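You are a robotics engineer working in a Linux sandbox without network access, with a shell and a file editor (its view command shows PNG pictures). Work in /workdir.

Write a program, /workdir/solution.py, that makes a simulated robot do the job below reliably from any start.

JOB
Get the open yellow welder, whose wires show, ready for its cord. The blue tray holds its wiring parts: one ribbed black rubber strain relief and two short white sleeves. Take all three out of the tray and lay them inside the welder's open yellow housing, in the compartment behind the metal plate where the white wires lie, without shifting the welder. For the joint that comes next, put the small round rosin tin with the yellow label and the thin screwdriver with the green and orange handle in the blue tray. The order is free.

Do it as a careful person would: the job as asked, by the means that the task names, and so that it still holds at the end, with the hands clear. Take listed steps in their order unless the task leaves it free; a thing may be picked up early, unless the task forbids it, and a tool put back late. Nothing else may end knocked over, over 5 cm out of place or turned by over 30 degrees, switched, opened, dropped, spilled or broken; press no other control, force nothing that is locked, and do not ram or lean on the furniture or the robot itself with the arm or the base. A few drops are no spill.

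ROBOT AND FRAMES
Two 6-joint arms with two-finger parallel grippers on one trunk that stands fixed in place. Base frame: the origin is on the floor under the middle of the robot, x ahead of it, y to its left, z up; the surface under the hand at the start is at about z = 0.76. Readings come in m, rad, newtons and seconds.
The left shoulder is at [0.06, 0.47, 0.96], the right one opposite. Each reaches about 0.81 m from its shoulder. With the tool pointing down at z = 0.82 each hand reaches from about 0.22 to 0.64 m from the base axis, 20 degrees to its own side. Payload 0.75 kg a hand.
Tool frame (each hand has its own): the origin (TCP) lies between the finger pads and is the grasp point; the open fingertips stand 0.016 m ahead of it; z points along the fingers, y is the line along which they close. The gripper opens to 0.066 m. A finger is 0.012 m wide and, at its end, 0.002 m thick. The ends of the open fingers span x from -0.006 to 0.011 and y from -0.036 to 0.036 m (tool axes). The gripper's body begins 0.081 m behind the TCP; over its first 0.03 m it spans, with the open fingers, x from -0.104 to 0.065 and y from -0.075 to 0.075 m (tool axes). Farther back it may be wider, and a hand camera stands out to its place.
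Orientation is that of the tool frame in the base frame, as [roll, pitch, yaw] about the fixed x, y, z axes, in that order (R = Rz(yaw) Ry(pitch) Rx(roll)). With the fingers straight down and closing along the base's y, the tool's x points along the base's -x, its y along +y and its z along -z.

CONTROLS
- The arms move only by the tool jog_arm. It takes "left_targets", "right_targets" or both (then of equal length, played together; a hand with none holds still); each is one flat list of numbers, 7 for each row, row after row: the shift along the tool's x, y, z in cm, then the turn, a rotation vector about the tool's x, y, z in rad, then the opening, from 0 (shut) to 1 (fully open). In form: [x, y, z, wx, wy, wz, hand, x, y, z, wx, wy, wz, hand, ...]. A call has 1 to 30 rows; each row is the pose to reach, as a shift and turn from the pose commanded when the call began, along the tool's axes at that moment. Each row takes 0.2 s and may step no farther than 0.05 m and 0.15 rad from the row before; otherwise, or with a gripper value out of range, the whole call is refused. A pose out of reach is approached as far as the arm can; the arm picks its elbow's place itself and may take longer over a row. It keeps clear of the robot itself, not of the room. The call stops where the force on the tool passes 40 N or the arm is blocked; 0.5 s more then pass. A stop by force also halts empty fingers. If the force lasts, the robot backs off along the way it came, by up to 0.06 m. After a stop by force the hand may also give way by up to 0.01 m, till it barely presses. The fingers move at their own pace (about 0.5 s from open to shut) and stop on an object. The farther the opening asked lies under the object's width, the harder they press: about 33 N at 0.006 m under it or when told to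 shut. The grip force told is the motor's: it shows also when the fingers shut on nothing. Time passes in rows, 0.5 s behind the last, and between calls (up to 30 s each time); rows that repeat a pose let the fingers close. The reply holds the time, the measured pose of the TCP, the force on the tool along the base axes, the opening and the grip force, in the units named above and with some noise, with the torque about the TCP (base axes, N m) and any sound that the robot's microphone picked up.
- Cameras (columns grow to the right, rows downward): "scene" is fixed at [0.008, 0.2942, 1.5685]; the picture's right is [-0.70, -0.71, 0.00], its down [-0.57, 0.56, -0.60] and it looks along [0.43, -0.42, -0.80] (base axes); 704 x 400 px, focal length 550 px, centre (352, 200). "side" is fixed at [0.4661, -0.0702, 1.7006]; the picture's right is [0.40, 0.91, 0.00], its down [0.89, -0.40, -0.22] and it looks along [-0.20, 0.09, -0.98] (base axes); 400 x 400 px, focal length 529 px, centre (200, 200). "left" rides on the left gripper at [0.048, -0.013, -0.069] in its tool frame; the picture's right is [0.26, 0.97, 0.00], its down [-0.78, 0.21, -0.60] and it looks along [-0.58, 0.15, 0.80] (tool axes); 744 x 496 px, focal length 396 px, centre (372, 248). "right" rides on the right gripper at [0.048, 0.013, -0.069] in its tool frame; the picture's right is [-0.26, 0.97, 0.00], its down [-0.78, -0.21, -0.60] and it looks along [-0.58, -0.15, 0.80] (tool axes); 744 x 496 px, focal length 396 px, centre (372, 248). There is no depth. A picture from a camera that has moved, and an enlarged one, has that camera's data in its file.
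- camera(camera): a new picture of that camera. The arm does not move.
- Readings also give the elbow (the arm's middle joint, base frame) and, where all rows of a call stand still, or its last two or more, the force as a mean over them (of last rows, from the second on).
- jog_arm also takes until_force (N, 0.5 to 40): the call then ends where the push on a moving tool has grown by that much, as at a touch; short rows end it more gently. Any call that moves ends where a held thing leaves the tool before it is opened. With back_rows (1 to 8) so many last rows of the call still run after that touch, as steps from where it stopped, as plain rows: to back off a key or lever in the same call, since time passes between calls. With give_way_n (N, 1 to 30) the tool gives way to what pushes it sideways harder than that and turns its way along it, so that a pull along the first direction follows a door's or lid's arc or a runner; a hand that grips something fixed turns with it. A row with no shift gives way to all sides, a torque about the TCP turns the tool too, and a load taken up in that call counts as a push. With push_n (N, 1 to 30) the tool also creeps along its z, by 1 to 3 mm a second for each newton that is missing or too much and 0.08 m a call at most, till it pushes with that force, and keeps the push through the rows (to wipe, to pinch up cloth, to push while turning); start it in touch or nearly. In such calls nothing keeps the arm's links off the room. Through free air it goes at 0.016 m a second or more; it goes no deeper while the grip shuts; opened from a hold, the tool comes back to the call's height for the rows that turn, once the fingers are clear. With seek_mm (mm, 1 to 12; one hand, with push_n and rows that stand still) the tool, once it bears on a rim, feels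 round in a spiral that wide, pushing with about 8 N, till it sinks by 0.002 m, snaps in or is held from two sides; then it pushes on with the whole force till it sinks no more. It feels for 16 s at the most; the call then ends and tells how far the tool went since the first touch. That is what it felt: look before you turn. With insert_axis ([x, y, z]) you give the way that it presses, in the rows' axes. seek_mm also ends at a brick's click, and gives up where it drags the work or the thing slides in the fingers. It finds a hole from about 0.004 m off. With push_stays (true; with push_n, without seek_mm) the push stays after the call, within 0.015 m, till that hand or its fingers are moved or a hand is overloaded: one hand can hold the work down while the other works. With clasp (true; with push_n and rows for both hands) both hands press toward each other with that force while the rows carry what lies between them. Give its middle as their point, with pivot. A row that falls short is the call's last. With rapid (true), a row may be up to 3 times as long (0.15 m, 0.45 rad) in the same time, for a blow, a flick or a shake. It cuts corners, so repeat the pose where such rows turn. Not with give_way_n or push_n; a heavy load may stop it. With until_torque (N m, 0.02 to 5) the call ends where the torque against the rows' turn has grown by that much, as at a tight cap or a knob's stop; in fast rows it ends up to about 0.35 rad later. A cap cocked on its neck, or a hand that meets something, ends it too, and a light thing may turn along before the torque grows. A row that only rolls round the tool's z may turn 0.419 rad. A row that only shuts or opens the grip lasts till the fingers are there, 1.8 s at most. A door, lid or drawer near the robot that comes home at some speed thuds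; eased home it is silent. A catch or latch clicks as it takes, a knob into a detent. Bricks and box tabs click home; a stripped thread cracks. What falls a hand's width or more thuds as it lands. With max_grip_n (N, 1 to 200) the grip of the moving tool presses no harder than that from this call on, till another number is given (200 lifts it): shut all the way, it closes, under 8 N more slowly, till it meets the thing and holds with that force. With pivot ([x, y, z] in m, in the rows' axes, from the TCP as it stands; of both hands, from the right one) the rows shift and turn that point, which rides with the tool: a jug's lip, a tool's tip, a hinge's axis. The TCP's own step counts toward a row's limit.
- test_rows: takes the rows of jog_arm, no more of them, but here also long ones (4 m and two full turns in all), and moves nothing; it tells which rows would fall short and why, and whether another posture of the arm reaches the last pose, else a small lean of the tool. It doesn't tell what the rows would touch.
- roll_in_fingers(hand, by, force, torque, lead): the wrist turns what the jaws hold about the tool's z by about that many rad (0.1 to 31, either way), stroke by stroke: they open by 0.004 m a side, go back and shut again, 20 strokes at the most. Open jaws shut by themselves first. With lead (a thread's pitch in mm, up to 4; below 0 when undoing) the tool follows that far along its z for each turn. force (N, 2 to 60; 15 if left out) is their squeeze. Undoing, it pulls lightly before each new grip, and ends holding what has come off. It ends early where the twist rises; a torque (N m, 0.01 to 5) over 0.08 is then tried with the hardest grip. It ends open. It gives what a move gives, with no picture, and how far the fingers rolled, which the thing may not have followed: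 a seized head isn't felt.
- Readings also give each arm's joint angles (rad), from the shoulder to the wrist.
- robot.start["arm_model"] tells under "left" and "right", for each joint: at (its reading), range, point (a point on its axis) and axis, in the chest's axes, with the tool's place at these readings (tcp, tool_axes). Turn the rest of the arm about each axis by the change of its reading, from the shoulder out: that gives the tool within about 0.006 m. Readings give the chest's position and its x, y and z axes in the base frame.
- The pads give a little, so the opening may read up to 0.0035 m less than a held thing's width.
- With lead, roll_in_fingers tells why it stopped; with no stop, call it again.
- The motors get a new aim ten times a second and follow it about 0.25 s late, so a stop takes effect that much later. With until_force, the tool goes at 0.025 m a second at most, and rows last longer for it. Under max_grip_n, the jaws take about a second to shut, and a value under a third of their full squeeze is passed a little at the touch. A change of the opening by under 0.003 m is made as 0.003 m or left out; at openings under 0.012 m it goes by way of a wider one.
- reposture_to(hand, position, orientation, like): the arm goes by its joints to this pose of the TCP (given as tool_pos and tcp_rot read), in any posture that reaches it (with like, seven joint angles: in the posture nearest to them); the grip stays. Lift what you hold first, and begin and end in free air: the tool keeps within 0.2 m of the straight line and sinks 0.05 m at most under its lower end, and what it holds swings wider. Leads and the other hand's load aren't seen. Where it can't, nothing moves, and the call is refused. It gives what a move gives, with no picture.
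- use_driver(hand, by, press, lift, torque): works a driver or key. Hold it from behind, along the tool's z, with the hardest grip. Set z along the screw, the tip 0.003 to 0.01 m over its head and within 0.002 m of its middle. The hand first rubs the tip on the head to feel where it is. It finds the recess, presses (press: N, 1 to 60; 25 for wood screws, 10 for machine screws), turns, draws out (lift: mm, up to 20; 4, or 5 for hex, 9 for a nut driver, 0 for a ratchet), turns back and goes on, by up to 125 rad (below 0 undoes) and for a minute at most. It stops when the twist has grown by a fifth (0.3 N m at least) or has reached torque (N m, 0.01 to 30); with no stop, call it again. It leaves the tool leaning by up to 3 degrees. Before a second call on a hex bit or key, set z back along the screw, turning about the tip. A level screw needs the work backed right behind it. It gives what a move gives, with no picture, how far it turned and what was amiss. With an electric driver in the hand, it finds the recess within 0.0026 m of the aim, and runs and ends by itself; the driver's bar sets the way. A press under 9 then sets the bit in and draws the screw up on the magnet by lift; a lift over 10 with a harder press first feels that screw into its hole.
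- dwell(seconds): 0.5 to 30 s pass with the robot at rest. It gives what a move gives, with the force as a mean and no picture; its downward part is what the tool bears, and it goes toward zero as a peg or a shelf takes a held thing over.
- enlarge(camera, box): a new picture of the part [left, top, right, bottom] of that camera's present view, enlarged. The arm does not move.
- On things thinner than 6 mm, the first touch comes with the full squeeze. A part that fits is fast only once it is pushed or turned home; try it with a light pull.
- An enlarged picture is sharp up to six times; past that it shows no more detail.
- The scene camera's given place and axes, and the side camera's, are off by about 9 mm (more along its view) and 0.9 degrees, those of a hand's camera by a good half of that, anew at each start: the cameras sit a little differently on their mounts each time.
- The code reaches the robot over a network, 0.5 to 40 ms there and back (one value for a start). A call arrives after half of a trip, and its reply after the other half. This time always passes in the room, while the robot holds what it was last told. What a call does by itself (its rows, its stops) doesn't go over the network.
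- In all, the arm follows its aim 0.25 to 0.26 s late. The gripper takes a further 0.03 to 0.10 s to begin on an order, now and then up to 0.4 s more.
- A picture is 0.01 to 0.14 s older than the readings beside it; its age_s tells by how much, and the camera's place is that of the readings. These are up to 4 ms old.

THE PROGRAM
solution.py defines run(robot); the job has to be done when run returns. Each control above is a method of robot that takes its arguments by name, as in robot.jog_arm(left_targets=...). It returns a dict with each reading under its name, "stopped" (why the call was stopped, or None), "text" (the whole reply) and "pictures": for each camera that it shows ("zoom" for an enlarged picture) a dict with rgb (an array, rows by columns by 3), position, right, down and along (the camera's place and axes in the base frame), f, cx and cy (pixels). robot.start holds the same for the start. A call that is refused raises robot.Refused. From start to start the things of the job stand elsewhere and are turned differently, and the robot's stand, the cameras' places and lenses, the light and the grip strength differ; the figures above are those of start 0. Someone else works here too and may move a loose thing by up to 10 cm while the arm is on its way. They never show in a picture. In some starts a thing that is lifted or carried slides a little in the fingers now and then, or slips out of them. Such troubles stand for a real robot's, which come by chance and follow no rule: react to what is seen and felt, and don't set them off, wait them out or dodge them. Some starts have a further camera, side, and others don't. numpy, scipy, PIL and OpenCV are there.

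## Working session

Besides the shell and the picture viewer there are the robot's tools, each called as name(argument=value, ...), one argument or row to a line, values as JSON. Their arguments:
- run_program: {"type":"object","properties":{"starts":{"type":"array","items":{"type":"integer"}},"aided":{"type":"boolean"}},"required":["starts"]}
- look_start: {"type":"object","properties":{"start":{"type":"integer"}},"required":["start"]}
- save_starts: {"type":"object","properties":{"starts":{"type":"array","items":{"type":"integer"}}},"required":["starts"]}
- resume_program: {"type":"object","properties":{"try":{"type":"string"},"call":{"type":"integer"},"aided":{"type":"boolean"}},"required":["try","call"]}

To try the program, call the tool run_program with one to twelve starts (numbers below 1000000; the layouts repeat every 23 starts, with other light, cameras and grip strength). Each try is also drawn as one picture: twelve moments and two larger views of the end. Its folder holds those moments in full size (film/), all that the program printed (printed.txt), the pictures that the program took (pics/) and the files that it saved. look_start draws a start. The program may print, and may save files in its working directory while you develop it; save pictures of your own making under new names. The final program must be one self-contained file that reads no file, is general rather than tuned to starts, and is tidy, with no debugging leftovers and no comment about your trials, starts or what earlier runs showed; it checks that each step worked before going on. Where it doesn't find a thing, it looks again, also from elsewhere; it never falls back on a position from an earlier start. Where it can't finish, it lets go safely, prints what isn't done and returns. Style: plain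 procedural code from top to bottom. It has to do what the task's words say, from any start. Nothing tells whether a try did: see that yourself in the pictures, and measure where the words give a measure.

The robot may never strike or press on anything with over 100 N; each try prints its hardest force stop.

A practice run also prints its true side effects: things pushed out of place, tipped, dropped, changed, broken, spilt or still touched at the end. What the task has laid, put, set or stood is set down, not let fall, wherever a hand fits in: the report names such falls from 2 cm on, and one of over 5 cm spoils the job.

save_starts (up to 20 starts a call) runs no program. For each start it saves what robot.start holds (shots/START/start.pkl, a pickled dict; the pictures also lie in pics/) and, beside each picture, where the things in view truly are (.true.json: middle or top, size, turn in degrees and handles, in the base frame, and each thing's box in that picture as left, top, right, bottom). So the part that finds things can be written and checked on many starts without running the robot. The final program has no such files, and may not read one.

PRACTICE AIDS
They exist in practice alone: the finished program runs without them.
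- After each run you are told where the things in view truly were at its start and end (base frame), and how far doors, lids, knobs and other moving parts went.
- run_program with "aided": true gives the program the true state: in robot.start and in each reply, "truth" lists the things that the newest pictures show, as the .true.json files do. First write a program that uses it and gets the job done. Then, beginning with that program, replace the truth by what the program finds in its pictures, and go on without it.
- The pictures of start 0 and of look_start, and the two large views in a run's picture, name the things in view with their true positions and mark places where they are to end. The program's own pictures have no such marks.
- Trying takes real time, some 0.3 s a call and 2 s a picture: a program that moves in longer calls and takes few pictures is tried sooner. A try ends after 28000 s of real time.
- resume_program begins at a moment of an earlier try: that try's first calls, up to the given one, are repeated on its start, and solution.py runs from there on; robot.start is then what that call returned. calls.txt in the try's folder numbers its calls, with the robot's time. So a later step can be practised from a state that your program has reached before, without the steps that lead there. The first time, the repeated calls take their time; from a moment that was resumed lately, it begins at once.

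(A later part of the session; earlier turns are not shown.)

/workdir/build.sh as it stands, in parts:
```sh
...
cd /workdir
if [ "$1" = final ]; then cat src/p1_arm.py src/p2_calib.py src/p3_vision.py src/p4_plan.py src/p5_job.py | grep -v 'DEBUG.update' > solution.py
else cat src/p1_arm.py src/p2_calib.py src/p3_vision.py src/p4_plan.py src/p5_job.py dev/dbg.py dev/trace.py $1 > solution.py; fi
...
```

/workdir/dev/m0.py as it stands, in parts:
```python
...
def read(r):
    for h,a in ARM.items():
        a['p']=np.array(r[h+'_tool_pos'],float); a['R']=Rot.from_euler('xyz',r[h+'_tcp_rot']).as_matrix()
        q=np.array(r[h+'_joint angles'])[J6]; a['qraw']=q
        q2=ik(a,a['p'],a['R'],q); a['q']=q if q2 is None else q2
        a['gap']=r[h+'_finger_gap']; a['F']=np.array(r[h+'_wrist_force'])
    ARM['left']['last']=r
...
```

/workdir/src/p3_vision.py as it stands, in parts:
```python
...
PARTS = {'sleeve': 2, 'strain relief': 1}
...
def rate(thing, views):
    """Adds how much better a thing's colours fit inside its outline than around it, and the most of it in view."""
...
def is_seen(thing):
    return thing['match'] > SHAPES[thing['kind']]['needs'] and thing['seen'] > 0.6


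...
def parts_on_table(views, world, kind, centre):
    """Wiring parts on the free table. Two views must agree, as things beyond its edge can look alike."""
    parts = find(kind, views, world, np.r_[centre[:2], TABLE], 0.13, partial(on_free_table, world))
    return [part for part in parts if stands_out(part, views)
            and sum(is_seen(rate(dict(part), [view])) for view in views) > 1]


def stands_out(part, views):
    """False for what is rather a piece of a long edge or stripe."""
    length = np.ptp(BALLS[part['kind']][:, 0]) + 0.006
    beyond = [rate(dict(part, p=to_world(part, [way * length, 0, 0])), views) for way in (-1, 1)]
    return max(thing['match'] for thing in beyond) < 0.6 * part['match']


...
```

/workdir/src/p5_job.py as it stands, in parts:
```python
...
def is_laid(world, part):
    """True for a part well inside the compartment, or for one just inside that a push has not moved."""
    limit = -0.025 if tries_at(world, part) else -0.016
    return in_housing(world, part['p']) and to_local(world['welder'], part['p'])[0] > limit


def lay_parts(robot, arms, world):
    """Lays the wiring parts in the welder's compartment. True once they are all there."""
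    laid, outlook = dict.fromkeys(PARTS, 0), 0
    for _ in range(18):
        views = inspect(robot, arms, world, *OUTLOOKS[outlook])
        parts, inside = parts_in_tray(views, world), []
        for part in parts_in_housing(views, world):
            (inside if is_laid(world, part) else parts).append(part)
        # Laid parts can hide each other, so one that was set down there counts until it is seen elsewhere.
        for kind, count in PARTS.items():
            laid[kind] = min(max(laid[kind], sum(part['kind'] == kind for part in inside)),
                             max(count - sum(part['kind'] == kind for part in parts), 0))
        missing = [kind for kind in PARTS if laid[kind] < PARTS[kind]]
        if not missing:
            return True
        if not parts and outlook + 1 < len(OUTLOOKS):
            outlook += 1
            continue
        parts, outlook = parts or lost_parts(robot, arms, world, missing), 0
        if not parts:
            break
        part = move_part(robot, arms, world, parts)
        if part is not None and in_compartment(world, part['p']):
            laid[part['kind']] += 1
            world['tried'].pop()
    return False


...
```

```bash
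cd /workdir && cat src/p4_plan.py; cat src/p2_calib.py
```

```text
# ---------------------------------------------------------------- room for the hand

def chain(knots, spacing=0.002):
    """Balls (x, y, z, radius) along a line through such knots."""
    knots = np.array(knots, float)
    way = np.r_[0, np.cumsum(np.linalg.norm(np.diff(knots[:, :3], axis=0), axis=1))]
    steps = np.linspace(0, way[-1], int(way[-1] / spacing) + 2)
    return np.stack([np.interp(steps, way, column) for column in knots.T], 1)


def wall(corners, low, high, radius):
    return np.vstack([chain([[x, y, z, radius] for x, y in corners], 0.0025)
                      for z in np.linspace(low, high - radius, int((high - low) / 0.003) + 1)])


def welder_balls():
    shell = [(-0.0155, -0.022), (-0.087, -0.022), (-0.087, 0.022), (0.029, 0.022), (0.029, -0.022),
             (0.0155, -0.022), (0.0155, -0.121), (-0.0155, -0.121), (-0.0155, -0.022)]
    heater = [(-0.032, 0.033), (-0.032, 0.08), (-0.018, 0.176), (0.018, 0.176), (0.032, 0.08), (0.032, 0.033)]
    wires = [[(-0.008, 0.0225, 0.006), (-0.001, 0.014, 0.006), (0, 0.008, 0.006), (-0.004, -0.004, 0.003),
              (-0.006, -0.016, 0)],
             [(0.007, 0.0225, 0.006), (0.012, 0.008, 0.006), (0.009, 0, 0.004), (-0.001, -0.016, 0)]]
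    posts = [(-0.0065, -0.0135), (0.0075, -0.0125), (0.0205, 0.001), (-0.08, 0.0165), (-0.08, -0.0145)]
    ribs = [(-0.007, -0.0075), (0.007, -0.011)]
    balls = np.vstack([wall(shell, -0.018, 0, 0.0013), wall([(-0.031, 0.029), (0.031, 0.029)], -0.02, 0.024, 0.003),
                       wall(heater, -0.008, 0.013, 0.002)]
                      + [wall([(-0.085, y), (-0.0265, y)], -0.016, top, 0.001) for y, top in ribs]
                      + [chain([[*point, 0.002] for point in wire]) for wire in wires]
                      + [chain([[x, y, -0.016, 0.003], [x, y, -0.004, 0.003]]) for x, y in posts])
    return np.c_[tilted(balls[:, :3]), balls[:, 3]]


BALLS = {
    'tray': wall((TRAY_INSIDE + 0.0015) * [(1, 1), (1, -1), (-1, -1), (-1, 1), (1, 1)], 0.003, 0.025, 0.0015),
    'welder': welder_balls(),
    'tin': np.vstack([np.c_[disc((z, radius)), [0.004] * 32] for z, radius in
                      zip([0.004, 0.011] + [0.019] * 4, [0.026, 0.026, 0.029, 0.022, 0.015, 0.008])]),
    'screwdriver': chain([[-0.062, 0, 0, 0.0075], [-0.04, 0, 0, 0.008], [-0.025, 0, 0, 0.006], [-0.008, 0, 0, 0.0045],
                          [-0.002, 0, 0, 0.002], [0.0675, 0, 0, 0.002]]),
    'sleeve': chain([[-0.0105, 0, 0, 0.0025], [0.0105, 0, 0, 0.0025]]),
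    'strain relief': chain([[-0.019, 0, 0, 0.004], [-0.002, 0, 0, 0.0062], [0.0055, 0, 0, 0.008],
                            [0.012, 0, 0, 0.0045], [0.018, 0, 0, 0.0043]])}


def balls_of(things):
    placed = [np.c_[to_world(thing, BALLS[thing['kind']][:, :3]), BALLS[thing['kind']][:, 3]] for thing in things]
    return np.vstack([np.zeros((0, 4))] + placed)


def obstacles(world, but):
    return balls_of([thing for kind, thing in world.items() if kind in SHAPES and kind != but])


def gap_to_box(*excesses):
    """Distance to a box-like body from how far a point lies beyond each pair of its faces."""
    return np.sqrt(sum(np.maximum(e, 0) ** 2 for e in excesses)) + np.minimum(np.maximum.reduce(excesses), 0)


def hand_room(p, R, shut, opened, balls):
    """For many poses, the least room between the balls and the hand while its gap goes from shut to opened."""
    reach = np.where(balls[:, 2] > TABLE + 0.03, 0.16, 0.085)
    balls = balls[np.linalg.norm(balls[:, :2] - p[:, :2].mean(0), axis=1) < reach]
    room = np.full(len(p), 0.02)
    shut, opened = np.broadcast_to(shut, room.shape), np.broadcast_to(opened, room.shape)
    for part in np.array_split(np.arange(len(p)), len(p) // 200 + 1) if len(balls) else []:
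        x, y, z = np.moveaxis(((balls[:, :3] - p[part, None]) @ R[part]).astype(np.float32), 2, 0)
        y, back = np.abs(y), -z
        finger = gap_to_box(np.maximum(0.98 * (x - 0.0057 - 0.19 * back), 0.94 * (-x - 0.0057 - 0.36 * back)),
                            np.maximum(0.9 * (y - opened[part, None] / 2 - 0.0026 - 0.47 * np.minimum(back, 0.054)),
                                       shut[part, None] / 2 + 0.1 * back - y), z)
        body = np.minimum(gap_to_box(np.abs(x + 0.025) - 0.085, y - 0.075 + 0.04 * (np.abs(x) > 0.035), 0.097 - back),
                          gap_to_box(np.abs(x - 0.048) - 0.018, y - 0.035, 0.074 - back))
        room[part] = np.minimum((np.minimum(finger, body) - balls[:, 3]).min(1), 0.02)
    return room


def load_room(points, radii, balls):
    """For many poses of a held thing's balls, the least room to the other balls."""
    if not len(balls):
        return np.full(len(points), 0.02)
    distance, nearest = cKDTree(balls[:, :3]).query(points)
    return (distance - balls[nearest, 3] - radii).min(-1)


def lack(value, wanted):
    """The square of what a length lacks, in millimetres."""
    return np.maximum(1000 * (wanted - value), 0) ** 2


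def combinations(*choices):
    return [column.ravel() for column in np.meshgrid(*choices, indexing='ij')]


def cheapest(arm, cost, p, R):
    """Index and cost of the cheapest pose that the arm reaches with ease; the cost is infinite if there is none."""
    share = stretch(arm, p, R)
    cost = np.where(share < MAX_STRETCH - 0.004, cost + 60 * np.maximum(share - 0.91, 0), np.inf)
    for i in np.argsort(cost)[:400]:
        if np.isfinite(cost[i]) and posture(arm, p[i], R[i]) is not None:
            return i, cost[i]
    return 0, np.inf


# ---------------------------------------------------------------- choosing grasps

# Places along a round thing's axis at which to grip it, as (x, width there), and the lean that suits it.
# A part that is held by its rear end with a leaning hand can be passed in under the welder's wires.
GRIPS = {
    'sleeve': ([(x, 0.005) for x in (-0.008, -0.005, -0.002, 0.002, 0.005, 0.008)], 0.5),
    'strain relief': ([(-0.015, 0.009), (-0.008, 0.011), (0.0045, 0.015), (0.017, 0.0085)], 0.6),
    'screwdriver': ([(-0.042, 0.016), (-0.034, 0.016)], 0.0)}


def grasp_room(p, R, gap, balls):
    """Room around an open hand. Nothing else may stand between its fingers."""
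    return hand_room(p, R, -FULL_GAP, gap, balls)


def plan_rod_grasp(arm, thing, world, others, turns=(0, np.pi)):
    """The best grasp across a lying round thing."""
    kind, (grips, best_lean) = thing['kind'], GRIPS[thing['kind']]
    rest = SHAPES[kind]['rest']
    grip, turn, skew, lean, roll, spare, aside = combinations(
        range(len(grips)), turns, [-0.25, 0, 0.25], [-0.2, 0, 0.2, 0.35, 0.5, 0.6],
        [0] if kind == 'sleeve' else [-0.4, -0.2, 0, 0.2, 0.4], [0.004, 0.006], [-0.0025, 0, 0.0025])
    x, width = np.array(grips)[grip].T
    gap, R = width + 2 * spare, pointing_down(thing['yaw'] + turn + skew, lean, roll)
    p = to_world(thing, np.c_[x, aside, 0 * x])
    # The fingertips' lowest corner goes down to the floor beside a sleeve, and nearly so beside the others.
    floor = 0.0 if kind == 'sleeve' else 0.003
    p[:, 2] += 0.0057 * np.abs(R[:, 2, 0]) + (gap / 2 + 0.0026) * np.abs(R[:, 2, 1]) + floor - rest
    bite = rest - floor - (gap / 2 + 0.0026) * np.abs(R[:, 2, 1])
    ahead = -x * np.cos(turn)
    cost = (lack(grasp_room(p, R, gap, obstacles(world, kind)), 0.003)
            + 0.4 * lack(grasp_room(p, R, gap, balls_of(others)), 0.002)
            + 0.25 * lack(spare - np.abs(aside) - 0.006 * np.abs(skew), 0.006) + 2 * lack(bite, 0.0025)
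            + 8 * np.abs(lean - best_lean) + 3 * np.abs(roll) + 4 * np.abs(skew) + 100 * np.abs(aside))
    if kind in PARTS:
        cost += 300 * (ahead.max() - ahead)
    if kind == 'sleeve':
        cost += lack(0.0125 - np.abs(ahead + 0.0045 * np.sign(lean)), 0.006)
    i, cost = cheapest(arm, cost, p, R)
    return {'sort': 'across', 'thing': thing, 'cost': cost, 'p': p[i], 'R': R[i], 'gap': gap[i], 'width': width[i],
            'way': np.zeros(3)}


def plan_end_grasp(arm, thing, world, others):
    """The best grasp of a wiring part by its two ends, for one that lies along a wall."""
    length = 0.025 if thing['kind'] == 'sleeve' else 0.044
    turn, lean, aside, along, spare = combinations([-np.pi / 2, np.pi / 2], np.arange(-0.25, 0.5, 0.08),
                                                   np.arange(-0.005, 0.0051, 0.001), [-0.002, 0, 0.002], [0.004, 0.006])
    gap, R = length + 2 * spare, pointing_down(thing['yaw'] + turn, lean)
    p = to_world(thing, np.c_[along, aside, 0 * aside])
    p[:, 2] += 0.0057 * np.abs(R[:, 2, 0]) - SHAPES[thing['kind']]['rest']
    x, _, z = np.einsum('ni,nij->jn', thing['p'] - p, R)
    cost = (lack(grasp_room(p, R, gap, obstacles(world, thing['kind'])), 0.002)
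            + 0.4 * lack(grasp_room(p, R, gap, balls_of(others)), 0.002)
            + 0.25 * lack(spare - np.abs(along), 0.005) + lack(-z, 0.002) + 0.7 * lack(0.0057 - np.abs(x), 0.003) + 10)
    i, cost = cheapest(arm, cost, p, R)
    return {'sort': 'ends', 'thing': thing, 'cost': cost, 'p': p[i], 'R': R[i], 'gap': gap[i], 'width': length,
            'way': np.zeros(3)}


def plan_tin_grasp(arm, thing, world):
    """The lid is as wide as the open hand, so the fingers come down beside its middle and slide in low."""
    yaw, lean, way, height = combinations(
        np.arange(-np.pi, np.pi, np.pi / 12), [0.0, 0.15, 0.3, 0.45], [-1, 1], [0.006, 0.01])
    R = pointing_down(yaw, lean)
    p = thing['p'] + height[:, None] * UP
    ways = (0.019 + 0.01 * np.abs(lean))[:, None] * way[:, None] * np.c_[np.cos(yaw), np.sin(yaw), 0 * yaw]
    balls = obstacles(world, 'tin')
    room = np.minimum(grasp_room(p, R, FULL_GAP, balls), grasp_room(p - ways, R, FULL_GAP, balls))
    cost = 0.4 * lack(room, 0.006) + 6 * np.abs(lean - 0.15) + 0.5 * np.abs(yaw) + 1.5 * (way < 0) + 200 * height
    i, cost = cheapest(arm, cost, p, R)
    return {'sort': 'sides', 'thing': thing, 'cost': cost, 'p': p[i], 'R': R[i], 'gap': FULL_GAP, 'width': 0.0655,
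            'way': ways[i]}


def plan_grasps(arm, thing, world, others):
    """The best grasp of each sort that suits a thing."""
    if thing['kind'] in PARTS:
        return [plan_rod_grasp(arm, thing, world, others), plan_end_grasp(arm, thing, world, others)]
    if thing['kind'] == 'tin':
        return [plan_tin_grasp(arm, thing, world)]
    # Which way round the hand takes the screwdriver decides how well the arm can lay it in the tray.
    grasps = [plan_rod_grasp(arm, thing, world, others, [turn]) for turn in (0, np.pi)]
    for grasp in grasps:
        grasp['cost'] += plan_tray(arm, held_by(grasp, grasp['p'], grasp['R'], grasp['width']), world, others)['cost']
    return grasps


def plan_push(arm, part, world, others, way):
    """The best way to push a lying part by this vector with the shut fingers."""
    ahead, own = unit(way), balls_of([part])
    yaw, lean, roll, aside, behind, height = combinations(
        np.arctan2(ahead[1], ahead[0]) + np.arange(4) * np.pi / 2, [-0.25, 0, 0.2, 0.4, 0.6], np.linspace(-0.5, 0.5, 5),
        np.linspace(-0.006, 0.006, 7), [0.001, 0.003], [0.0025, 0.004])
    R = pointing_down(yaw, lean, roll)
    tips = finger_points(0.0, [0.0]).reshape(-1, 3) @ R.transpose(0, 2, 1)
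    rear = ((own[:, :3] - part['p']) @ ahead - own[:, 3]).min()
    p = part['p'] + np.outer(rear - behind - (tips @ ahead).max(1), ahead) + np.outer(aside, np.cross(UP, ahead))
    p[:, 2] = support(world, p) + height - tips[..., 2].min(1)
    walled_off = in_tray(world, p) != in_tray(world, part['p'])
    walled_off |= in_housing(world, p) != in_housing(world, part['p'])
    way, balls = way + 0.003 * ahead, np.vstack([obstacles(world, None), balls_of(others)])
    room = np.min([grasp_room(p + share * way, R, 0.0, balls) for share in (0, 0.3, 0.6, 1)], 0)
    touch = np.min([grasp_room(p + step * ahead, R, 0.0, own) for step in (0.007, 0.011)], 0)
    cost = (lack(room, 0.002) + lack(grasp_room(p, R, 0.0, own), 0.002) + 3 * lack(-touch, 0.003)
            + 2 * np.abs(roll) + 2 * np.abs(lean - 0.2) + 300 * np.abs(aside) + 1000 * walled_off)
    i, cost = cheapest(arm, cost, p, R)
    return {'sort': 'push', 'thing': part, 'cost': cost, 'p': p[i], 'R': R[i], 'gap': 0.0, 'way': way}


def plan_pushes(arm, part, world, others):
    """Pushes that take a part along the welder's foot into the compartment, or to where it is easier to grip."""
    if in_housing(world, part['p']):
        way = (-0.007 - to_local(world['welder'], part['p'])[0]) * heading(world['welder']['yaw'])
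        return [plan_push(arm, part, world, others, way)]
    pushes = []
    for turn in np.arange(4) * np.pi / 2:
        way = 0.02 * heading(part['yaw'] + turn)
        plan = plan_push(arm, part, world, others, way)
        grasps = plan_grasps(arm, dict(part, p=part['p'] + way), world, others)
        plan['cost'] += 10 + min(grasp['cost'] for grasp in grasps)
        pushes.append(plan)
    return pushes


def held_by(grasp, p, R, width):
    """A thing's middle and axes in the tool frame once the fingers have centred it, and the gap that frees it."""
    thing = grasp['thing']
    centre, axes = (thing['p'] - p) @ R, R.T @ axes_of(thing)
    if grasp['sort'] == 'across':
        along = unit(axes[:, 0] * [1, 0, 1])
        up = np.cross(along, [0, 1, 0])
        up *= np.sign(up @ axes[:, 2])
        axes = np.c_[along, np.cross(up, along), up]
    release = min(width + 0.0025, FULL_GAP)
    return {'kind': thing['kind'], 'centre': centre * [1, 0, 1], 'axes': axes, 'width': width,
            'release': release, 'swing': np.clip(release + OVERSHOOT, 0.013, FULL_GAP),
            'back': {'cost': 0.0, 'p': p + 0.001 * UP, 'R': R, 'way': np.zeros(3)}}


# ---------------------------------------------------------------- choosing where to set down

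def set_down_poses(held, world, R, spots, height):
    """Tool positions that hold a thing over the spots, this high above its support, and its balls there."""
    balls = BALLS[held['kind']]
    points = spots[:, None] + np.einsum('nij,kj->nki', R, balls[:, :3] @ held['axes'].T)
    rise = height - (points[..., 2] - balls[:, 3] - support(world, points)).min(1)
    return spots + rise[:, None] * UP - R @ held['centre'], points + rise[:, None, None] * UP


def plan_compartment(arm, held, world):
    """The best way to lay a part in the compartment: down beside the wires, then in under them."""
    welder, radii = world['welder'], BALLS[held['kind']][:, 3]
    inward, balls = heading(welder['yaw']), balls_of([welder])
    balls = balls[np.linalg.norm(balls[:, :2] - welder['p'][:2] + 0.025 * inward[:2], axis=1) < 0.042]
    yaw, lean, roll, x, y, height = combinations(
        [-0.3, -0.15, 0, 0.15], [0.1, 0.2, 0.3, 0.4, 0.5, 0.6, 0.7], [-0.12, 0, 0.12], np.arange(-0.015, -0.002, 0.003),
        [-0.004, -0.002, 0, 0.002, 0.004], [0.003, 0.005, 0.007, 0.009, 0.011])
    R = pointing_down(welder['yaw'] + yaw, lean, roll)
    p, points = set_down_poses(held, world, R, to_world(welder, np.c_[x, y, 0 * x]), height)
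    tips = p[:, None] + finger_points(held['swing'], [0.0]).reshape(-1, 3) @ R.transpose(0, 2, 1)
< truncated lines 267-273 >
..., 0] + radii).max(1) + 0.013, 0)
    way = under_wires[:, None] * (inward - slope[:, None] * UP)
    room, hand, over = np.full((3, len(p)), np.inf)
    for share in (0, 0.2, 0.45, 0.7, 1):
        load = points - share * way[:, None]
        room = np.minimum(room, load_room(load, radii, balls))
        hand = np.minimum(hand, hand_room(p - share * way, R, held['width'], held['width'], balls))
        over = np.minimum(over, (load[..., 2] - radii - support(world, load)).min(1))
    cost += 0.6 * lack(room, 0.0045) + 0.5 * lack(hand, 0.004) + lack(over, 0.0035) + slope
    i, cost = cheapest(arm, cost, p, R)
    return {'cost': cost, 'p': p[i], 'R': R[i], 'way': way[i]}


def plan_tray(arm, held, world, others):
    """The best way to set a thing down in the tray."""
    kind, tray, radii = held['kind'], world['tray'], BALLS[held['kind']][:, 3]
    far = np.sign(to_local(tray, tray['p'] + [1, 0, 0])[1])
    if kind == 'tin':
        lean = np.arctan2(-held['axes'][0, 2], -held['axes'][2, 2])
        yaw, lean, roll, x, y, height = combinations(
            np.pi / 2 + np.add.outer([0, np.pi], [-0.3, 0, 0.3]).ravel(), lean + np.array([0, 0.1, 0.2]),
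            [-0.12, 0, 0.12], np.arange(-0.02, 0.021, 0.002), -far * np.array([0.003, 0.0045, 0.006]), [0.0005])
    elif kind == 'screwdriver':
        yaw, lean, roll, x, y, height = combinations(
            np.add.outer([0, np.pi], np.arange(-0.3, 0.31, 0.075)).ravel(), [-0.3, -0.15, 0, 0.15, 0.3],
            [-0.4, -0.2, 0, 0.2, 0.4], [-0.014, -0.011, 0.011, 0.014],
            np.outer([-1, 1], np.arange(0.022, 0.036, 0.002)).ravel(), [0.001])
    else:
        yaw, lean, roll, x, y, height = combinations(
            np.arange(0, 2 * np.pi, np.pi / 4), np.arange(-0.25, 0.65, 0.12), [0],
            np.arange(-0.03, 0.031, 0.01), [-0.01, 0, 0.01], [0.0015])
    R = pointing_down(tray['yaw'] + yaw, lean, roll)
    p, points = set_down_poses(held, world, R, to_world(tray, np.c_[x, y, 0 * x]), height)
    axes = R @ held['axes']
    balls, neighbours = obstacles(world, kind), balls_of(others)
    room = np.minimum(load_room(points + 0.002 * UP, radii, balls), load_room(points, radii, neighbours))
    hand = hand_room(p, R, held['width'], held['swing'], np.vstack([balls, neighbours]))
    cost = lack(hand, 0.0025) + lack(room, 0.0025) + 2 * np.abs(roll)
    if kind == 'tin':
        cost += 0.02 * lack(np.abs(x), 0.03) + 0.1 * lack(np.abs(y), 0.007) + 300 * (1 - axes[:, 2, 2])
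        cost += 2.0 * (to_world(tray, np.c_[x, y, 0 * x])[:, 1] < tray['p'][1])
    elif kind == 'screwdriver':
        fall = points[:, 0, 2] - radii[0] - TABLE - TRAY_FLOOR
        cost += 0.04 * lack(-fall, -0.002) + 200 * np.abs(y)
        cost += 20 * (1 - in_tray(world, points).mean(1)) + 50 * ~in_tray(world, points[:, 0])
    else:
        cost += 100 * np.hypot(x, y) + 30 * axes[:, 2, 0] ** 2 + 0.02 * lack(room, 0.015)
    i, cost = cheapest(arm, cost, p, R)
    return {'cost': cost, 'p': p[i], 'R': R[i], 'way': np.zeros(3)}


def let_go_at(held, world, p, R):
    """Where a held thing comes to lie when it is let go at this pose."""
    centre, along = p + R @ held['centre'], R @ held['axes'][:, 0]
    centre[2] = support(world, centre) + SHAPES[held['kind']]['rest']
    return thing_at(held['kind'], centre, np.arctan2(along[1], along[0]))


# ---------------------------------------------------------------- pictures

def eye_pose(arm, q, mount):
    """Place and axes of a hand's camera, and their derivative (turn, shift) by joints and mount."""
    p, R, J = forward(arm, q)
    place = p + R @ (arm['eye'] + mount[:3])
    by_joints = np.vstack([J[3:], J[:3] + np.cross(J[3:].T, place - p).T])
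    by_mount = np.block([[np.zeros((3, 3)), R], [R, np.zeros((3, 3))]])
    return place, R @ rot(mount[3:]) @ arm['eye_axes'], by_joints, by_mount


def finger_points(gap, lengths):
    """Corners of both fingers' sections at these lengths back from the tips: [finger, length, corner, xyz]."""
    back = np.asarray(lengths, float)[:, None]
    wide = np.where([0, 0, 1, 1], 0.0057 + 0.19 * back, -0.0057 - 0.36 * back)
    across = gap / 2 + np.where([0, 1, 1, 0], 0.0026 + 0.47 * np.minimum(back, 0.054), 0.1 * back)
    return np.array([np.stack([wide, side * across, 0 * wide - back], -1) for side in (-1, 1)])


def update_view(view):
    """Sets a hand picture's camera pose and its mask of pixels that the fingers leave free."""
    arm = view['arm']
    q = view['motors'] + arm['offsets']
    view['place'], view['axes'], _, _ = eye_pose(arm, q, arm['mount'])
    view['p'], view['R'], _ = forward(arm, q)
    free = np.full(view['rgb'].shape[:2], 255, np.uint8)
    for finger in finger_points(view['gap'], [0.0, 0.054, 0.066]):
        outline = project(view, view['p'] + finger.reshape(-1, 3) @ view['R'].T)
        cv2.fillConvexPoly(free, cv2.convexHull(outline.round().astype(np.int32)), 0)
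    margin = 9 if arm['mount'].any() else 41
    view['free'] = cv2.erode(free, np.ones((margin, margin), np.uint8))
    return view


def snap(robot, arm):
    picture = robot.camera(camera=arm['hand'])['pictures'][arm['hand']]
    R = picture_axes(picture) @ arm['eye_axes'].T
    motors = inverse(arm, picture['position'] - R @ arm['eye'] + arm['lift'] * UP, R, arm['motors'])
    K = np.array([[picture['f'], 0, picture['cx'] - 0.5], [0, picture['f'], picture['cy'] - 0.5], [0, 0, 1]])
    return update_view({'arm': arm, 'rgb': picture['rgb'], 'K': K, 'gap': arm['gap'],
                        'motors': arm['motors'] if motors is None else motors})


def project(view, points):
    seen = (np.asarray(points) - view['place']) @ view['axes'] @ view['K'].T
    return seen[..., :2] / np.maximum(seen[..., 2:], 1e-3)


def unproject(view, pixels, z):
    """Where the rays through these pixels meet the level z."""
    pixels = np.asarray(pixels, float)
    rays = np.concatenate([pixels, np.ones_like(pixels[..., :1])], -1) @ (view['axes'] @ np.linalg.inv(view['K'])).T
    return view['place'] + rays * (z - view['place'][2]) / np.minimum(rays[..., 2:], -1e-3)


def from_above(view, image, corner, cell, shape, z):
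    """The image as a map of the level z, with rows along x and columns along y, and its mask of seen cells."""
    origin = np.r_[corner[:2], z] - view['place']
    H = view['K'] @ view['axes'].T @ np.c_[[0, cell, 0], [cell, 0, 0], origin]
    flags = cv2.WARP_INVERSE_MAP
    seen = cv2.warpPerspective(view['free'], H, shape[::-1], flags=flags | cv2.INTER_NEAREST) > 0
    seen &= H[2, 0] * np.arange(shape[1]) + H[2, 1] * np.arange(shape[0])[:, None] + H[2, 2] > 0.02
    return cv2.warpPerspective(image, H, shape[::-1], flags=flags | cv2.INTER_LINEAR), seen


def viewing_pose(arm, target, distance, yaw, outward=0.0, sideways=0.0):
    """Tool pose that shows the target ahead of the fingers, leaning outward as far as the reach needs."""
    sight = arm['eye_axes'] @ unit([0.0, -0.3, 1.0])
    away = unit((target - arm['points'][1]) * [1, 1, 0])
    for lean in np.arange(outward, 0.9, 0.09):
        R = rot(np.cross(away, UP) * lean + away * sideways) @ pointing_down(yaw)
        p = target - R @ (arm['eye'] + distance * sight)
        if posture(arm, p, R) is not None:
            return p, R
    return None


# ---------------------------------------------------------------- self-calibration

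def table_features(view):
    """SIFT features of the picture as seen from above: places on the table, pixels, descriptors."""
    cell, z = 0.0007, TABLE + 0.01
    corner = unproject(view, [view['K'][0, 2], 170], z)[:2] - 0.315
    grey = cv2.GaussianBlur(cv2.cvtColor(view['rgb'], cv2.COLOR_RGB2GRAY).astype(np.float32), (0, 0), 0.7)
    above, seen = from_above(view, 255 * (grey / 255) ** 0.65, corner, cell, (900, 900), z)
    above, sift = above.astype(np.uint8), cv2.SIFT_create(nfeatures=2500, contrastThreshold=0.01)
    found = sift.detect(above, cv2.erode(seen.astype(np.uint8), np.ones((13, 13), np.uint8)))
    spots = list({spot.pt: spot for spot in found if spot.size < 14}.values())
    for spot in spots:
        spot.angle = 0
    spots, descriptors = sift.compute(above, spots)
    places = np.array([[*(corner + cell * np.array(spot.pt[::-1])), z] for spot in spots]).reshape(-1, 3)
    return places, project(view, places), descriptors


def feature_tracks(views):
    """Features that several pictures share, as arrays: picture number, point number, pixel."""
    features = [table_features(view) for view in views]
    parent = {}

    def root(key):
        while parent.setdefault(key, key) != key:
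            key = parent[key]
        return key

    for i, (places_i, pixels_i, looks_i) in enumerate(features):
        for j, (places_j, pixels_j, looks_j) in enumerate(features[:i]):
            if min(len(places_i), len(places_j)) < 20:
                continue
            near = np.abs(places_i[:, None, 0] - places_j[:, 0]) < 0.06
            near &= np.abs(places_i[:, None, 1] - places_j[:, 1]) < 0.06
            pairs = cv2.BFMatcher().knnMatch(looks_i, looks_j, 2, mask=near.astype(np.uint8))
            pairs = np.array([(m[0].queryIdx, m[0].trainIdx) for m in pairs
                              if len(m) == 2 and m[0].distance < 0.75 * m[1].distance])
            if len(pairs) < 15:
                continue
            _, agree = cv2.findEssentialMat(pixels_i[pairs[:, 0]], pixels_j[pairs[:, 1]], views[i]['K'],
                                            cv2.RANSAC, 0.999, 1.2)
            if agree is not None and agree.sum() >= 12:
                for a, b in pairs[agree[:, 0] > 0]:
                    parent[root((i, a))] = root((j, b))
    groups = {}
    for key in list(parent):
        groups.setdefault(root(key), []).append(key)
    tracks = [group for group in groups.values() if len({i for i, _ in group}) == len(group)]
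    sightings = [(i, n, *features[i][1][k]) for n, track in enumerate(tracks) for i, k in track]
    sightings = np.array(sightings).reshape(-1, 4)
    return sightings[:, 0].astype(int), sightings[:, 1].astype(int), sightings[:, 2:]


def sum_by(index, values, count):
    total = np.zeros((count,) + values.shape[1:])
    np.add.at(total, index, values)
    return total


def calibrate(arms, views):
    """Bundle adjustment of both arms' joint offsets and camera mounts. True if it rests on enough points."""
    which, point, pixels = feature_tracks(views)
    if len(which) < 100:
        return False
    n, count = len(views), point.max() + 1
    places = np.array([unproject(views[i], pixel, TABLE + 0.01) for i, pixel in zip(which, pixels)])
    X = sum_by(point, places, count) / np.bincount(point)[:, None]
    K = np.array([view['K'] for view in views])[which]
    # Unknowns: offsets and mount of each arm, the table's height, each picture's rounding of the joints.
    spread = np.r_[np.tile([0.01, 0.015, 0.015, 0.04, 0.04, 0.08] + [0.004] * 3 + [0.007] * 3, 2),
                   0.002, [0.0005] * 6 * n]
    x = np.zeros(len(spread))
    for round_ in range(36):
        G, eyes, axes = np.zeros((n, 6, len(x))), np.zeros((n, 3)), np.zeros((n, 3, 3))
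        for i, view in enumerate(views):
            a, own = 12 * (view['arm'] is arms[1]), slice(25 + 6 * i, 31 + 6 * i)
            eyes[i], axes[i], by_joints, by_mount = eye_pose(view['arm'], view['motors'] + x[a:a + 6] + x[own],
                                                             x[a + 6:a + 12])
            G[i, :, a:a + 6], G[i, :, a + 6:a + 12], G[i, :, own], G[i, 5, 24] = by_joints, by_mount, by_joints, 1
        rays = X[point] - eyes[which] - x[24] * UP
        P = np.einsum('nij,nkj->nik', K, axes[which])
        seen = np.einsum('nij,nj->ni', P, rays)
        miss = seen[:, :2] / seen[:, 2:] - pixels
        by_point = (P[:, :2] - (miss + pixels)[:, :, None] * P[:, 2:]) / seen[:, 2:, None]
        by_eye = np.concatenate([np.cross(by_point, rays[:, None]), -by_point], 2)
        weight = 4 / (1 + (miss ** 2).sum(1) / max(0.6, 25 * 0.75 ** round_) ** 2)
        H_point = sum_by(point, np.einsum('n,nai,naj->nij', weight, by_point, by_point), count) + 1e3 * np.eye(3)
        g_point = sum_by(point, np.einsum('n,nai,na->ni', weight, by_point, miss), count)
        if round_ >= 12:
            # Most points lie on the table top: those close to it are drawn onto it.
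            height, width = X[:, 2] - TABLE, max(0.001, 0.006 * 0.85 ** (round_ - 12))
            pull = 1 / width ** 2 / (1 + (height / width) ** 2) ** 2
            H_point[:, 2, 2] += pull
            g_point[:, 2] += pull * height
        H_eye = sum_by(which, np.einsum('n,nai,naj->nij', weight, by_eye, by_eye), n)
        g_eye = sum_by(which, np.einsum('n,nai,na->ni', weight, by_eye, miss), n).ravel()
        cross = np.zeros((count, n, 6, 3))
        cross[point, which] = np.einsum('n,nai,naj->nij', weight, by_eye, by_point)
        cross, inverted = cross.reshape(count, 6 * n, 3), np.linalg.inv(H_point)
        reduced = -np.tensordot(cross @ inverted, cross, ([0, 2], [0, 2]))
        for i in range(n):
            reduced[6 * i:6 * i + 6, 6 * i:6 * i + 6] += H_eye[i]
        G = G.reshape(6 * n, -1)
        gradient = G.T @ (g_eye - np.einsum('pij,pj->i', cross @ inverted, g_point)) + x / spread ** 2
        change = -np.linalg.solve(G.T @ reduced @ G + np.diag(spread ** -2.0), gradient)
        X -= np.einsum('pij,pj->pi', inverted, g_point + np.einsum('pij,i->pj', cross, G @ change))
        x += change
    for a, arm in zip((0, 12), arms):
        arm['offsets'], arm['mount'] = x[a:a + 6].copy(), x[a + 6:a + 12].copy()
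        arm['points'], arm['tip'] = arm['points'] + x[24] * UP, arm['tip'] + x[24] * UP
        arm['lift'] += x[24]
        arm['p'], arm['R'], _ = forward(arm, arm['motors'] + arm['offsets'])
    for view in views:
        update_view(view)
    good = np.bincount(which, np.linalg.norm(miss, axis=1) < 1.2, minlength=n)
    DEBUG.update(x=x, good=good, X=X, miss=miss, cov=np.linalg.inv(G.T @ reduced @ G + np.diag(spread ** -2.0)))
    return all(sum(g >= 15 for g, view in zip(good, views) if view['arm'] is arm) >= 5 for arm in arms)


def survey(robot, arm, turn=0.0):
    """Pictures of the table from many wrist postures, for the calibration and for finding the things."""
    views = []
    for x, y, distance, yaw, outward, sideways in [
            (0.42, 0.22, 0.36, 55, -15, 0), (0.44, 0.12, 0.25, 30, 10, 22), (0.42, 0.05, 0.36, -10, -10, -10),
            (0.46, 0.07, 0.22, -25, 25, -5), (0.41, 0.10, 0.22, -60, -12, 15), (0.46, 0.00, 0.30, -85, 5, -22),
            (0.43, 0.07, 0.23, -120, 20, 15), (0.44, 0.16, 0.33, -150, -15, 0)]:
        side = arm['side']
        pose = viewing_pose(arm, np.array([x, side * y, TABLE]), distance, side * np.radians(yaw) + turn,
                            np.radians(outward), side * np.radians(sideways))
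        if pose is not None and move(robot, arm, [pose], step=0.04):
            views.append(snap(robot, arm))
    park(robot, arm)
    return views
```

```bash
cd /workdir && python - <<'EOF'
import re
p='src/p3_vision.py'; s=open(p).read()
old="""    return [part for part in parts if stands_out(part, views)
            and sum(is_seen(rate(dict(part), [view])) for view in views) > 1]
"""
new="""    return [part for part in parts if part['match'] > 0.6 and stands_out(part, views)
            and sum(is_seen(rate(dict(part), [view])) for view in views) > 1]
"""
assert old in s; open(p,'w').write(s.replace(old,new))
p='src/p5_job.py'; s=open(p).read()
old="""            (inside if is_laid(world, part) else parts).append(part)
"""
new="""            (inside if is_laid(world, part) else parts).append(part)
        if sum(part['kind'] == 'sleeve' for part in parts + inside) < PARTS['sleeve']:
            parts += parts_on_table(views, world, 'sleeve', world['welder']['p'])
"""
assert old in s; open(p,'w').write(s.replace(old,new))
EOF
./build.sh dev/x3d.py && wc -l solution.py && cat dev/sum.py | head -60
```

```text
1639 solution.py
"""summary of aided runs: final places, jumps"""
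import sys; sys.path.insert(0,'dev')
import t5,glob,os
from load import *
globals().update(ns(('p1_arm','p2_calib','p3_vision','p4_plan','p5_job')))
for d in sorted(sum([glob.glob(f'runs/{a}*') for a in sys.argv[1:]],[]),key=lambda d:(d[5:8],int(d.split('start')[1]))):
    run=os.path.basename(d); L,D=log(run); last={}; first={}
    for n,kw,r in L:
        for k in ('tray','welder','tin','screwdriver','strain relief','sleeve'):
            T=t5.truth_of(r.get('truth',[]),k)
            if T and (k!='sleeve' or len(T)==2): last[k]=T; first.setdefault(k,T)
    W,Tr=last['welder'][0],last['tray'][0]; mm=lambda v:(np.array(v)*1e3).round().astype(int).tolist()
    tr=open(d+'/trace.txt').read()
    print(run,len(L),'W',mm(W['p']-first['welder'][0]['p'])[:2],round(np.degrees(wrap(W['yaw']-first['welder'][0]['yaw']))),'T',mm(Tr['p']-first['tray'][0]['p'])[:2],
      'R',mm(to_local(W,last['strain relief'][0]['p'])),'S',[mm(to_local(W,s['p'])) for s in last['sleeve']],'tin',mm(to_local(Tr,last['tin'][0]['p'])),'sd',mm(to_local(Tr,last['screwdriver'][0]['p'])),'F',tr.count('FAILED'),'L',tr.count('LOST'),tr.strip().split('\n')[-1][:60])
```

run_program(
  starts=[32,33,34,35,36,37],
  aided=true,
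)

```text
start 32: the program ran to its end; ended at 927 s after 505 calls; force stops 0; side effects: none; picture: runs/032_start32/film.png
truly, at the start (base frame, m): spare strain relief middle [0.32, 0.03, 0.772], turned -90.0 degrees; open welder middle [0.423, 0.113, 0.786], turned -90.0 degrees; insulating sleeve middle [0.32, 0.06, 0.766], turned 0.0 degrees; insulating sleeve middle [0.32, 0.085, 0.766], turned 0.0 degrees; rosin tin middle [0.34, 0.19, 0.77], turned -90.0 degrees; parts tray middle [0.315, 0.059, 0.772], turned -90.0 degrees; small screwdriver middle [0.451, -0.158, 0.766], turned 50.0 degrees; rosin tin lid middle [0.34, 0.19, 0.779], turned -90.0 degrees; heater plate middle [0.597, -0.159, 0.771], turned -92.0 degrees; short screw middle [0.585, 0.16, 0.762], turned 20.0 degrees; housing cover middle [0.648, 0.194, 0.808], turned -86.0 degrees; heater plate middle [0.666, -0.177, 0.771], turned -91.0 degrees
truly, at the end (base frame, m): spare strain relief middle [0.458, 0.084, 0.777], turned 2.0 degrees; open welder middle [0.438, 0.113, 0.786], turned -82.0 degrees; insulating sleeve middle [0.458, 0.105, 0.769], turned 180.0 degrees; insulating sleeve middle [0.465, 0.1, 0.767], turned 172.0 degrees; rosin tin middle [0.306, 0.098, 0.777], turned -82.0 degrees; parts tray middle [0.313, 0.067, 0.772], turned -89.0 degrees; small screwdriver middle [0.34, 0.079, 0.78], turned 74.0 degrees; rosin tin lid middle [0.306, 0.097, 0.786], turned -82.0 degrees; short screw middle [0.58, -0.405, 0.762], turned -70.0 degrees; heater plate middle [0.597, -0.159, 0.771], turned -92.0 degrees; long-nose pliers middle [0.664, -0.367, 0.766], turned -35.0 degrees; housing cover middle [0.648, 0.194, 0.808], turned -86.0 degrees;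 pliers handle middle [0.66, -0.33, 0.766], turned to 0.0 degrees (shut 0.0, open 28.0); closed welder middle [0.644, 0.268, 0.786], turned -86.0 degrees
truly, parts that move: pliers handle turns from 0 (shut) to 28 (open) degrees: 0 at the start, 0 to 0 on the way, 0 at the end
   ## call 58 parts tray moved [1.0, -2.0, 0.0]
   ## call 60 parts tray moved [-1.0, 2.0, 0.0]
   ## call 61 parts tray moved [-1.0, 7.0, 0.0]
   DROP sleeve 0.34 67
[74] set_down LOST
[91] pick_up sleeve across 2 FAILED
   DROP sleeve 0.56 121
[128] set_down LOST
   DROP strain relief 0.35 195
[202] set_down LOST
   ## call 261 open welder moved [2.0, 0.0, 2.0]
   ## call 265 open welder moved [6.0, 0.0, 3.0]
   ## call 266 open welder moved [8.0, -1.0, 3.0]
   DROP tin 0.87 371
[378] set_down LOST
   DROP screwdriver 0.9 418
[424] set_down LOST
Not in place: wiring parts.

start 33: the program ran to its end; ended at 917 s after 522 calls; force stops 0; side effects: none; picture: runs/032_start33/film.png
truly, at the start (base frame, m): spare strain relief middle [0.37, 0.03, 0.772], turned -90.0 degrees; open welder middle [0.506, 0.101, 0.786], turned -90.0 degrees; insulating sleeve middle [0.37, 0.06, 0.766], turned 0.0 degrees; insulating sleeve middle [0.37, 0.085, 0.766], turned 0.0 degrees; rosin tin middle [0.39, 0.19, 0.77], turned -90.0 degrees; parts tray middle [0.365, 0.059, 0.772], turned -90.0 degrees; small screwdriver middle [0.389, -0.202, 0.766], turned -11.0 degrees; rosin tin lid middle [0.39, 0.19, 0.779], turned -90.0 degrees; heater plate middle [0.647, -0.159, 0.771], turned -92.0 degrees
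truly, at the end (base frame, m): spare strain relief middle [0.539, 0.088, 0.775], turned 2.0 degrees; open welder middle [0.522, 0.103, 0.786], turned -85.0 degrees; insulating sleeve middle [0.541, 0.095, 0.769], turned 4.0 degrees; insulating sleeve middle [0.542, 0.079, 0.771], turned 8.0 degrees; rosin tin middle [0.358, 0.08, 0.774], turned -13.0 degrees; parts tray middle [0.365, 0.062, 0.772], turned -90.0 degrees; small screwdriver middle [0.395, 0.078, 0.781], turned 76.0 degrees; rosin tin lid middle [0.358, 0.08, 0.783], turned -13.0 degrees; short screw middle [0.63, -0.405, 0.762], turned -70.0 degrees; short screw middle [0.66, 0.44, 0.762], turned 160.0 degrees; heater plate middle [0.647, -0.159, 0.771], turned -92.0 degrees; housing cover middle [0.698, 0.194, 0.808], turned -86.0 degrees
truly, parts that move: pliers handle turns from 0 (shut) to 28 (open) degrees: 0 at the start, 0 to 0 on the way, 0 at the end
   DROP sleeve 0.45 66
[73] set_down LOST
   ## call 97 parts tray moved [-1.0, 6.0, 0.0]
   DROP sleeve 0.5 103
[110] set_down LOST
   DROP strain relief 0.88 178
[185] set_down LOST
[282] pick_up strain relief across 14 FAILED
   ## call 307 open welder moved [5.0, 1.0, 2.0]
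   ## call 308 open welder moved [6.0, 0.0, 2.0]
   ## call 309 open welder moved [4.0, -1.0, 2.0]
   ## call 336 open welder moved [2.0, 0.0, 0.0]
   ## call 339 open welder moved [-1.0, 2.0, -1.0]
   ## call 375 parts tray moved [1.0, -2.0, 0.0]
   DROP tin 0.49 376
[385] set_down LOST
   DROP screwdriver 0.48 460
[467] set_down LOST
Done.

start 34: the program ran to its end; ended at 888 s after 483 calls; force stops 0; side effects: none; picture: runs/032_start34/film.png
truly, at the start (base frame, m): spare strain relief middle [0.37, -0.02, 0.772], turned -90.0 degrees; open welder middle [0.473, 0.063, 0.786], turned -90.0 degrees; insulating sleeve middle [0.37, 0.01, 0.766], turned 0.0 degrees; insulating sleeve middle [0.37, 0.035, 0.766], turned 0.0 degrees; rosin tin middle [0.39, 0.14, 0.77], turned -90.0 degrees; parts tray middle [0.365, 0.009, 0.772], turned -90.0 degrees; small screwdriver middle [0.386, -0.188, 0.766], turned -74.0 degrees; rosin tin lid middle [0.39, 0.14, 0.779], turned -90.0 degrees
truly, at the end (base frame, m): spare strain relief middle [0.513, 0.048, 0.774], turned 15.0 degrees; open welder middle [0.483, 0.065, 0.786], turned -88.0 degrees; insulating sleeve middle [0.499, 0.036, 0.772], turned 171.0 degrees; insulating sleeve middle [0.498, 0.053, 0.77], turned -161.0 degrees; rosin tin middle [0.355, 0.031, 0.774], turned 103.0 degrees; parts tray middle [0.361, 0.014, 0.772], turned -89.0 degrees; small screwdriver middle [0.393, 0.032, 0.781], turned 84.0 degrees; rosin tin lid middle [0.355, 0.031, 0.783], turned 103.0 degrees; heater plate middle [0.647, -0.209, 0.771], turned -92.0 degrees; short screw middle [0.66, 0.39, 0.762], turned 160.0 degrees
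truly, parts that move: pliers handle turns from 0 (shut) to 28 (open) degrees: 0 at the start, 0 to 0 on the way, 0 at the end
   ## call 58 parts tray moved [1.0, -2.0, 0.0]
   ## call 60 parts tray moved [0.0, 4.0, 0.0]
   DROP sleeve 0.44 66
[74] set_down LOST
   ## call 97 parts tray moved [-3.0, 7.0, 1.0]
   DROP sleeve 0.88 103
[111] set_down LOST
   DROP strain relief 0.8 165
[172] set_down LOST
[187] pick_up strain relief across 15 FAILED
   ## call 289 open welder moved [-5.0, 2.0, -3.0]
   ## call 289 parts tray moved [-3.0, 1.0, 0.0]
   ## call 290 open welder moved [8.0, -1.0, 3.0]
   ## call 291 open welder moved [6.0, 1.0, 1.0]
   ## call 335 parts tray moved [1.0, -5.0, 0.0]
   DROP tin 0.51 335
[344] set_down LOST
   DROP screwdriver 0.49 415
[422] set_down LOST
Done.

start 35: the program ran to its end; ended at 967 s after 521 calls; force stops 0; side effects: small driver on the floor; picture: runs/032_start35/film.png
truly, at the start (base frame, m): spare strain relief middle [0.42, 0.03, 0.772], turned -90.0 degrees; open welder middle [0.523, 0.113, 0.786], turned -90.0 degrees; insulating sleeve middle [0.42, 0.06, 0.766], turned 0.0 degrees; insulating sleeve middle [0.42, 0.085, 0.766], turned 0.0 degrees; rosin tin middle [0.44, 0.19, 0.77], turned -90.0 degrees; parts tray middle [0.415, 0.059, 0.772], turned -90.0 degrees; small screwdriver middle [0.4, -0.136, 0.766], turned -85.0 degrees; rosin tin lid middle [0.44, 0.19, 0.779], turned -90.0 degrees; short screw middle [0.685, 0.16, 0.762], turned 20.0 degrees; heater plate middle [0.697, -0.159, 0.771], turned -92.0 degrees; housing cover middle [0.748, 0.194, 0.808], turned -86.0 degrees
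truly, at the end (base frame, m): spare strain relief middle [0.536, 0.086, 0.775], turned -170.0 degrees; open welder middle [0.519, 0.112, 0.786], turned -91.0 degrees; insulating sleeve middle [0.544, 0.097, 0.767], turned 0.0 degrees; rosin tin middle [0.409, 0.079, 0.774], turned 21.0 degrees; parts tray middle [0.412, 0.064, 0.772], turned -90.0 degrees; small screwdriver middle [0.373, -0.02, 0.005], turned 155.0 degrees; rosin tin lid middle [0.409, 0.079, 0.783], turned 21.0 degrees
truly, parts that move: pliers handle turns from 0 (shut) to 28 (open) degrees: 0 at the start, 0 to 0 on the way, 0 at the end
   DROP sleeve 0.44 67
[74] set_down LOST
   ## call 94 parts tray moved [1.0, 6.0, 0.0]
   DROP sleeve 0.28 100
[107] set_down LOST
   DROP strain relief 0.46 132
[140] set_down LOST
[188] pick_up sleeve across 63 FAILED
   ## call 206 open welder moved [-2.0, 1.0, -1.0]
   ## call 207 parts tray moved [-2.0, -1.0, 0.0]
   ## call 208 open welder moved [-1.0, -2.0, 0.0]
   ## call 245 parts tray moved [-2.0, 0.0, 0.0]
   DROP tin 0.27 388
[396] set_down LOST
!! call 469 ['heard: thud, thud, thud']
   DROP screwdriver 0.74 470
[477] set_down LOST
Not in place: screwdriver.

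start 36: the program ran to its end; ended at 948 s after 491 calls; force stops 0; side effects: none; picture: runs/032_start36/film.png
truly, at the start (base frame, m): spare strain relief middle [0.37, -0.02, 0.772], turned -90.0 degrees; open welder middle [0.473, 0.063, 0.786], turned -90.0 degrees; insulating sleeve middle [0.37, 0.01, 0.766], turned 0.0 degrees; insulating sleeve middle [0.37, 0.035, 0.766], turned 0.0 degrees; rosin tin middle [0.39, 0.14, 0.77], turned -90.0 degrees; parts tray middle [0.365, 0.009, 0.772], turned -90.0 degrees; small screwdriver middle [0.391, -0.183, 0.766], turned -149.0 degrees; rosin tin lid middle [0.39, 0.14, 0.779], turned -90.0 degrees; heater plate middle [0.647, -0.209, 0.771], turned -92.0 degrees; short screw middle [0.635, 0.11, 0.762], turned 20.0 degrees
truly, at the end (base frame, m): spare strain relief middle [0.488, 0.045, 0.777], turned -170.0 degrees; open welder middle [0.474, 0.063, 0.786], turned -89.0 degrees; insulating sleeve middle [0.499, 0.038, 0.768], turned 3.0 degrees; rosin tin middle [0.364, 0.045, 0.774], turned -77.0 degrees; parts tray middle [0.363, 0.021, 0.772], turned -91.0 degrees; small screwdriver middle [0.34, -0.054, 0.765], turned 174.0 degrees; rosin tin lid middle [0.364, 0.045, 0.783], turned -77.0 degrees; heater plate middle [0.647, -0.209, 0.771], turned -92.0 degrees; short screw middle [0.66, 0.39, 0.762], turned 160.0 degrees
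truly, parts that move: pliers handle turns from 0 (shut) to 28 (open) degrees: 0 at the start, 0 to 0 on the way, 0 at the end
  ## call 168 parts tray moved [1.0, 3.0, 1.0]
   DROP strain relief 0.51 208
[215] set_down LOST
   DROP tin 0.79 311
[320] set_down LOST
   DROP screwdriver 0.51 360
[367] set_down LOST
[391] pick_up screwdriver across 181 FAILED
   ## call 409 parts tray moved [0.0, 2.0, -1.0]
[412] pick_up screwdriver across 80 FAILED
!! call 433 ['stopped in row 3 (right hand): the held thing left the tool; the commanded pose is now the measured one']
[437] pick_up screwdriver across 63 FAILED
   ## call 455 parts tray moved [-2.0, 3.0, -1.0]
[456] pick_up screwdriver across 153 FAILED
   ## call 475 parts tray moved [-1.0, 2.0, 0.0]
[476] pick_up screwdriver across 115 FAILED
Not in place: screwdriver.

start 37: the program ran to its end; ended at 1020 s after 575 calls; force stops 0; side effects: none; picture: runs/032_start37/film.png
truly, at the start (base frame, m): spare strain relief middle [0.37, -0.02, 0.772], turned -90.0 degrees; open welder middle [0.513, 0.076, 0.786], turned -90.0 degrees; insulating sleeve middle [0.37, 0.01, 0.766], turned 0.0 degrees; insulating sleeve middle [0.37, 0.035, 0.766], turned 0.0 degrees; rosin tin middle [0.39, 0.14, 0.77], turned -90.0 degrees; parts tray middle [0.365, 0.009, 0.772], turned -90.0 degrees; small screwdriver middle [0.522, -0.285, 0.766], turned -65.0 degrees; rosin tin lid middle [0.39, 0.14, 0.779], turned -90.0 degrees; heater plate middle [0.647, -0.209, 0.771], turned -92.0 degrees; short screw middle [0.635, 0.11, 0.762], turned 20.0 degrees; housing cover middle [0.698, 0.144, 0.808], turned -86.0 degrees
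truly, at the end (base frame, m): spare strain relief middle [0.528, 0.048, 0.778], turned 6.0 degrees; open welder middle [0.512, 0.076, 0.786], turned -89.0 degrees; insulating sleeve middle [0.533, 0.058, 0.77], turned -4.0 degrees; insulating sleeve middle [0.533, 0.041, 0.772], turned -154.0 degrees; rosin tin middle [0.371, 0.038, 0.774], turned -71.0 degrees; parts tray middle [0.366, 0.01, 0.772], turned -90.0 degrees; small screwdriver middle [0.337, 0.024, 0.782], turned 116.0 degrees; rosin tin lid middle [0.371, 0.038, 0.783], turned -71.0 degrees; heater plate middle [0.647, -0.209, 0.771], turned -92.0 degrees; short screw middle [0.66, 0.39, 0.762], turned 160.0 degrees
truly, parts that move: pliers handle turns from 0 (shut) to 28 (open) degrees: 0 at the start, 0 to 0 on the way, 0 at the end
   DROP sleeve 0.46 65
[72] set_down LOST
   DROP sleeve 0.6 102
[110] set_down LOST
[151] pick_up sleeve across 8 FAILED
   ## call 173 parts tray moved [0.0, -2.0, 0.0]
   DROP strain relief 0.46 254
[262] set_down LOST
   ## call 289 open welder moved [-2.0, 1.0, 0.0]
   ## call 455 parts tray moved [1.0, 3.0, 0.0]
   DROP tin 0.84 456
[464] set_down LOST
   DROP screwdriver 0.91 505
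[511] set_down LOST
Done.
```

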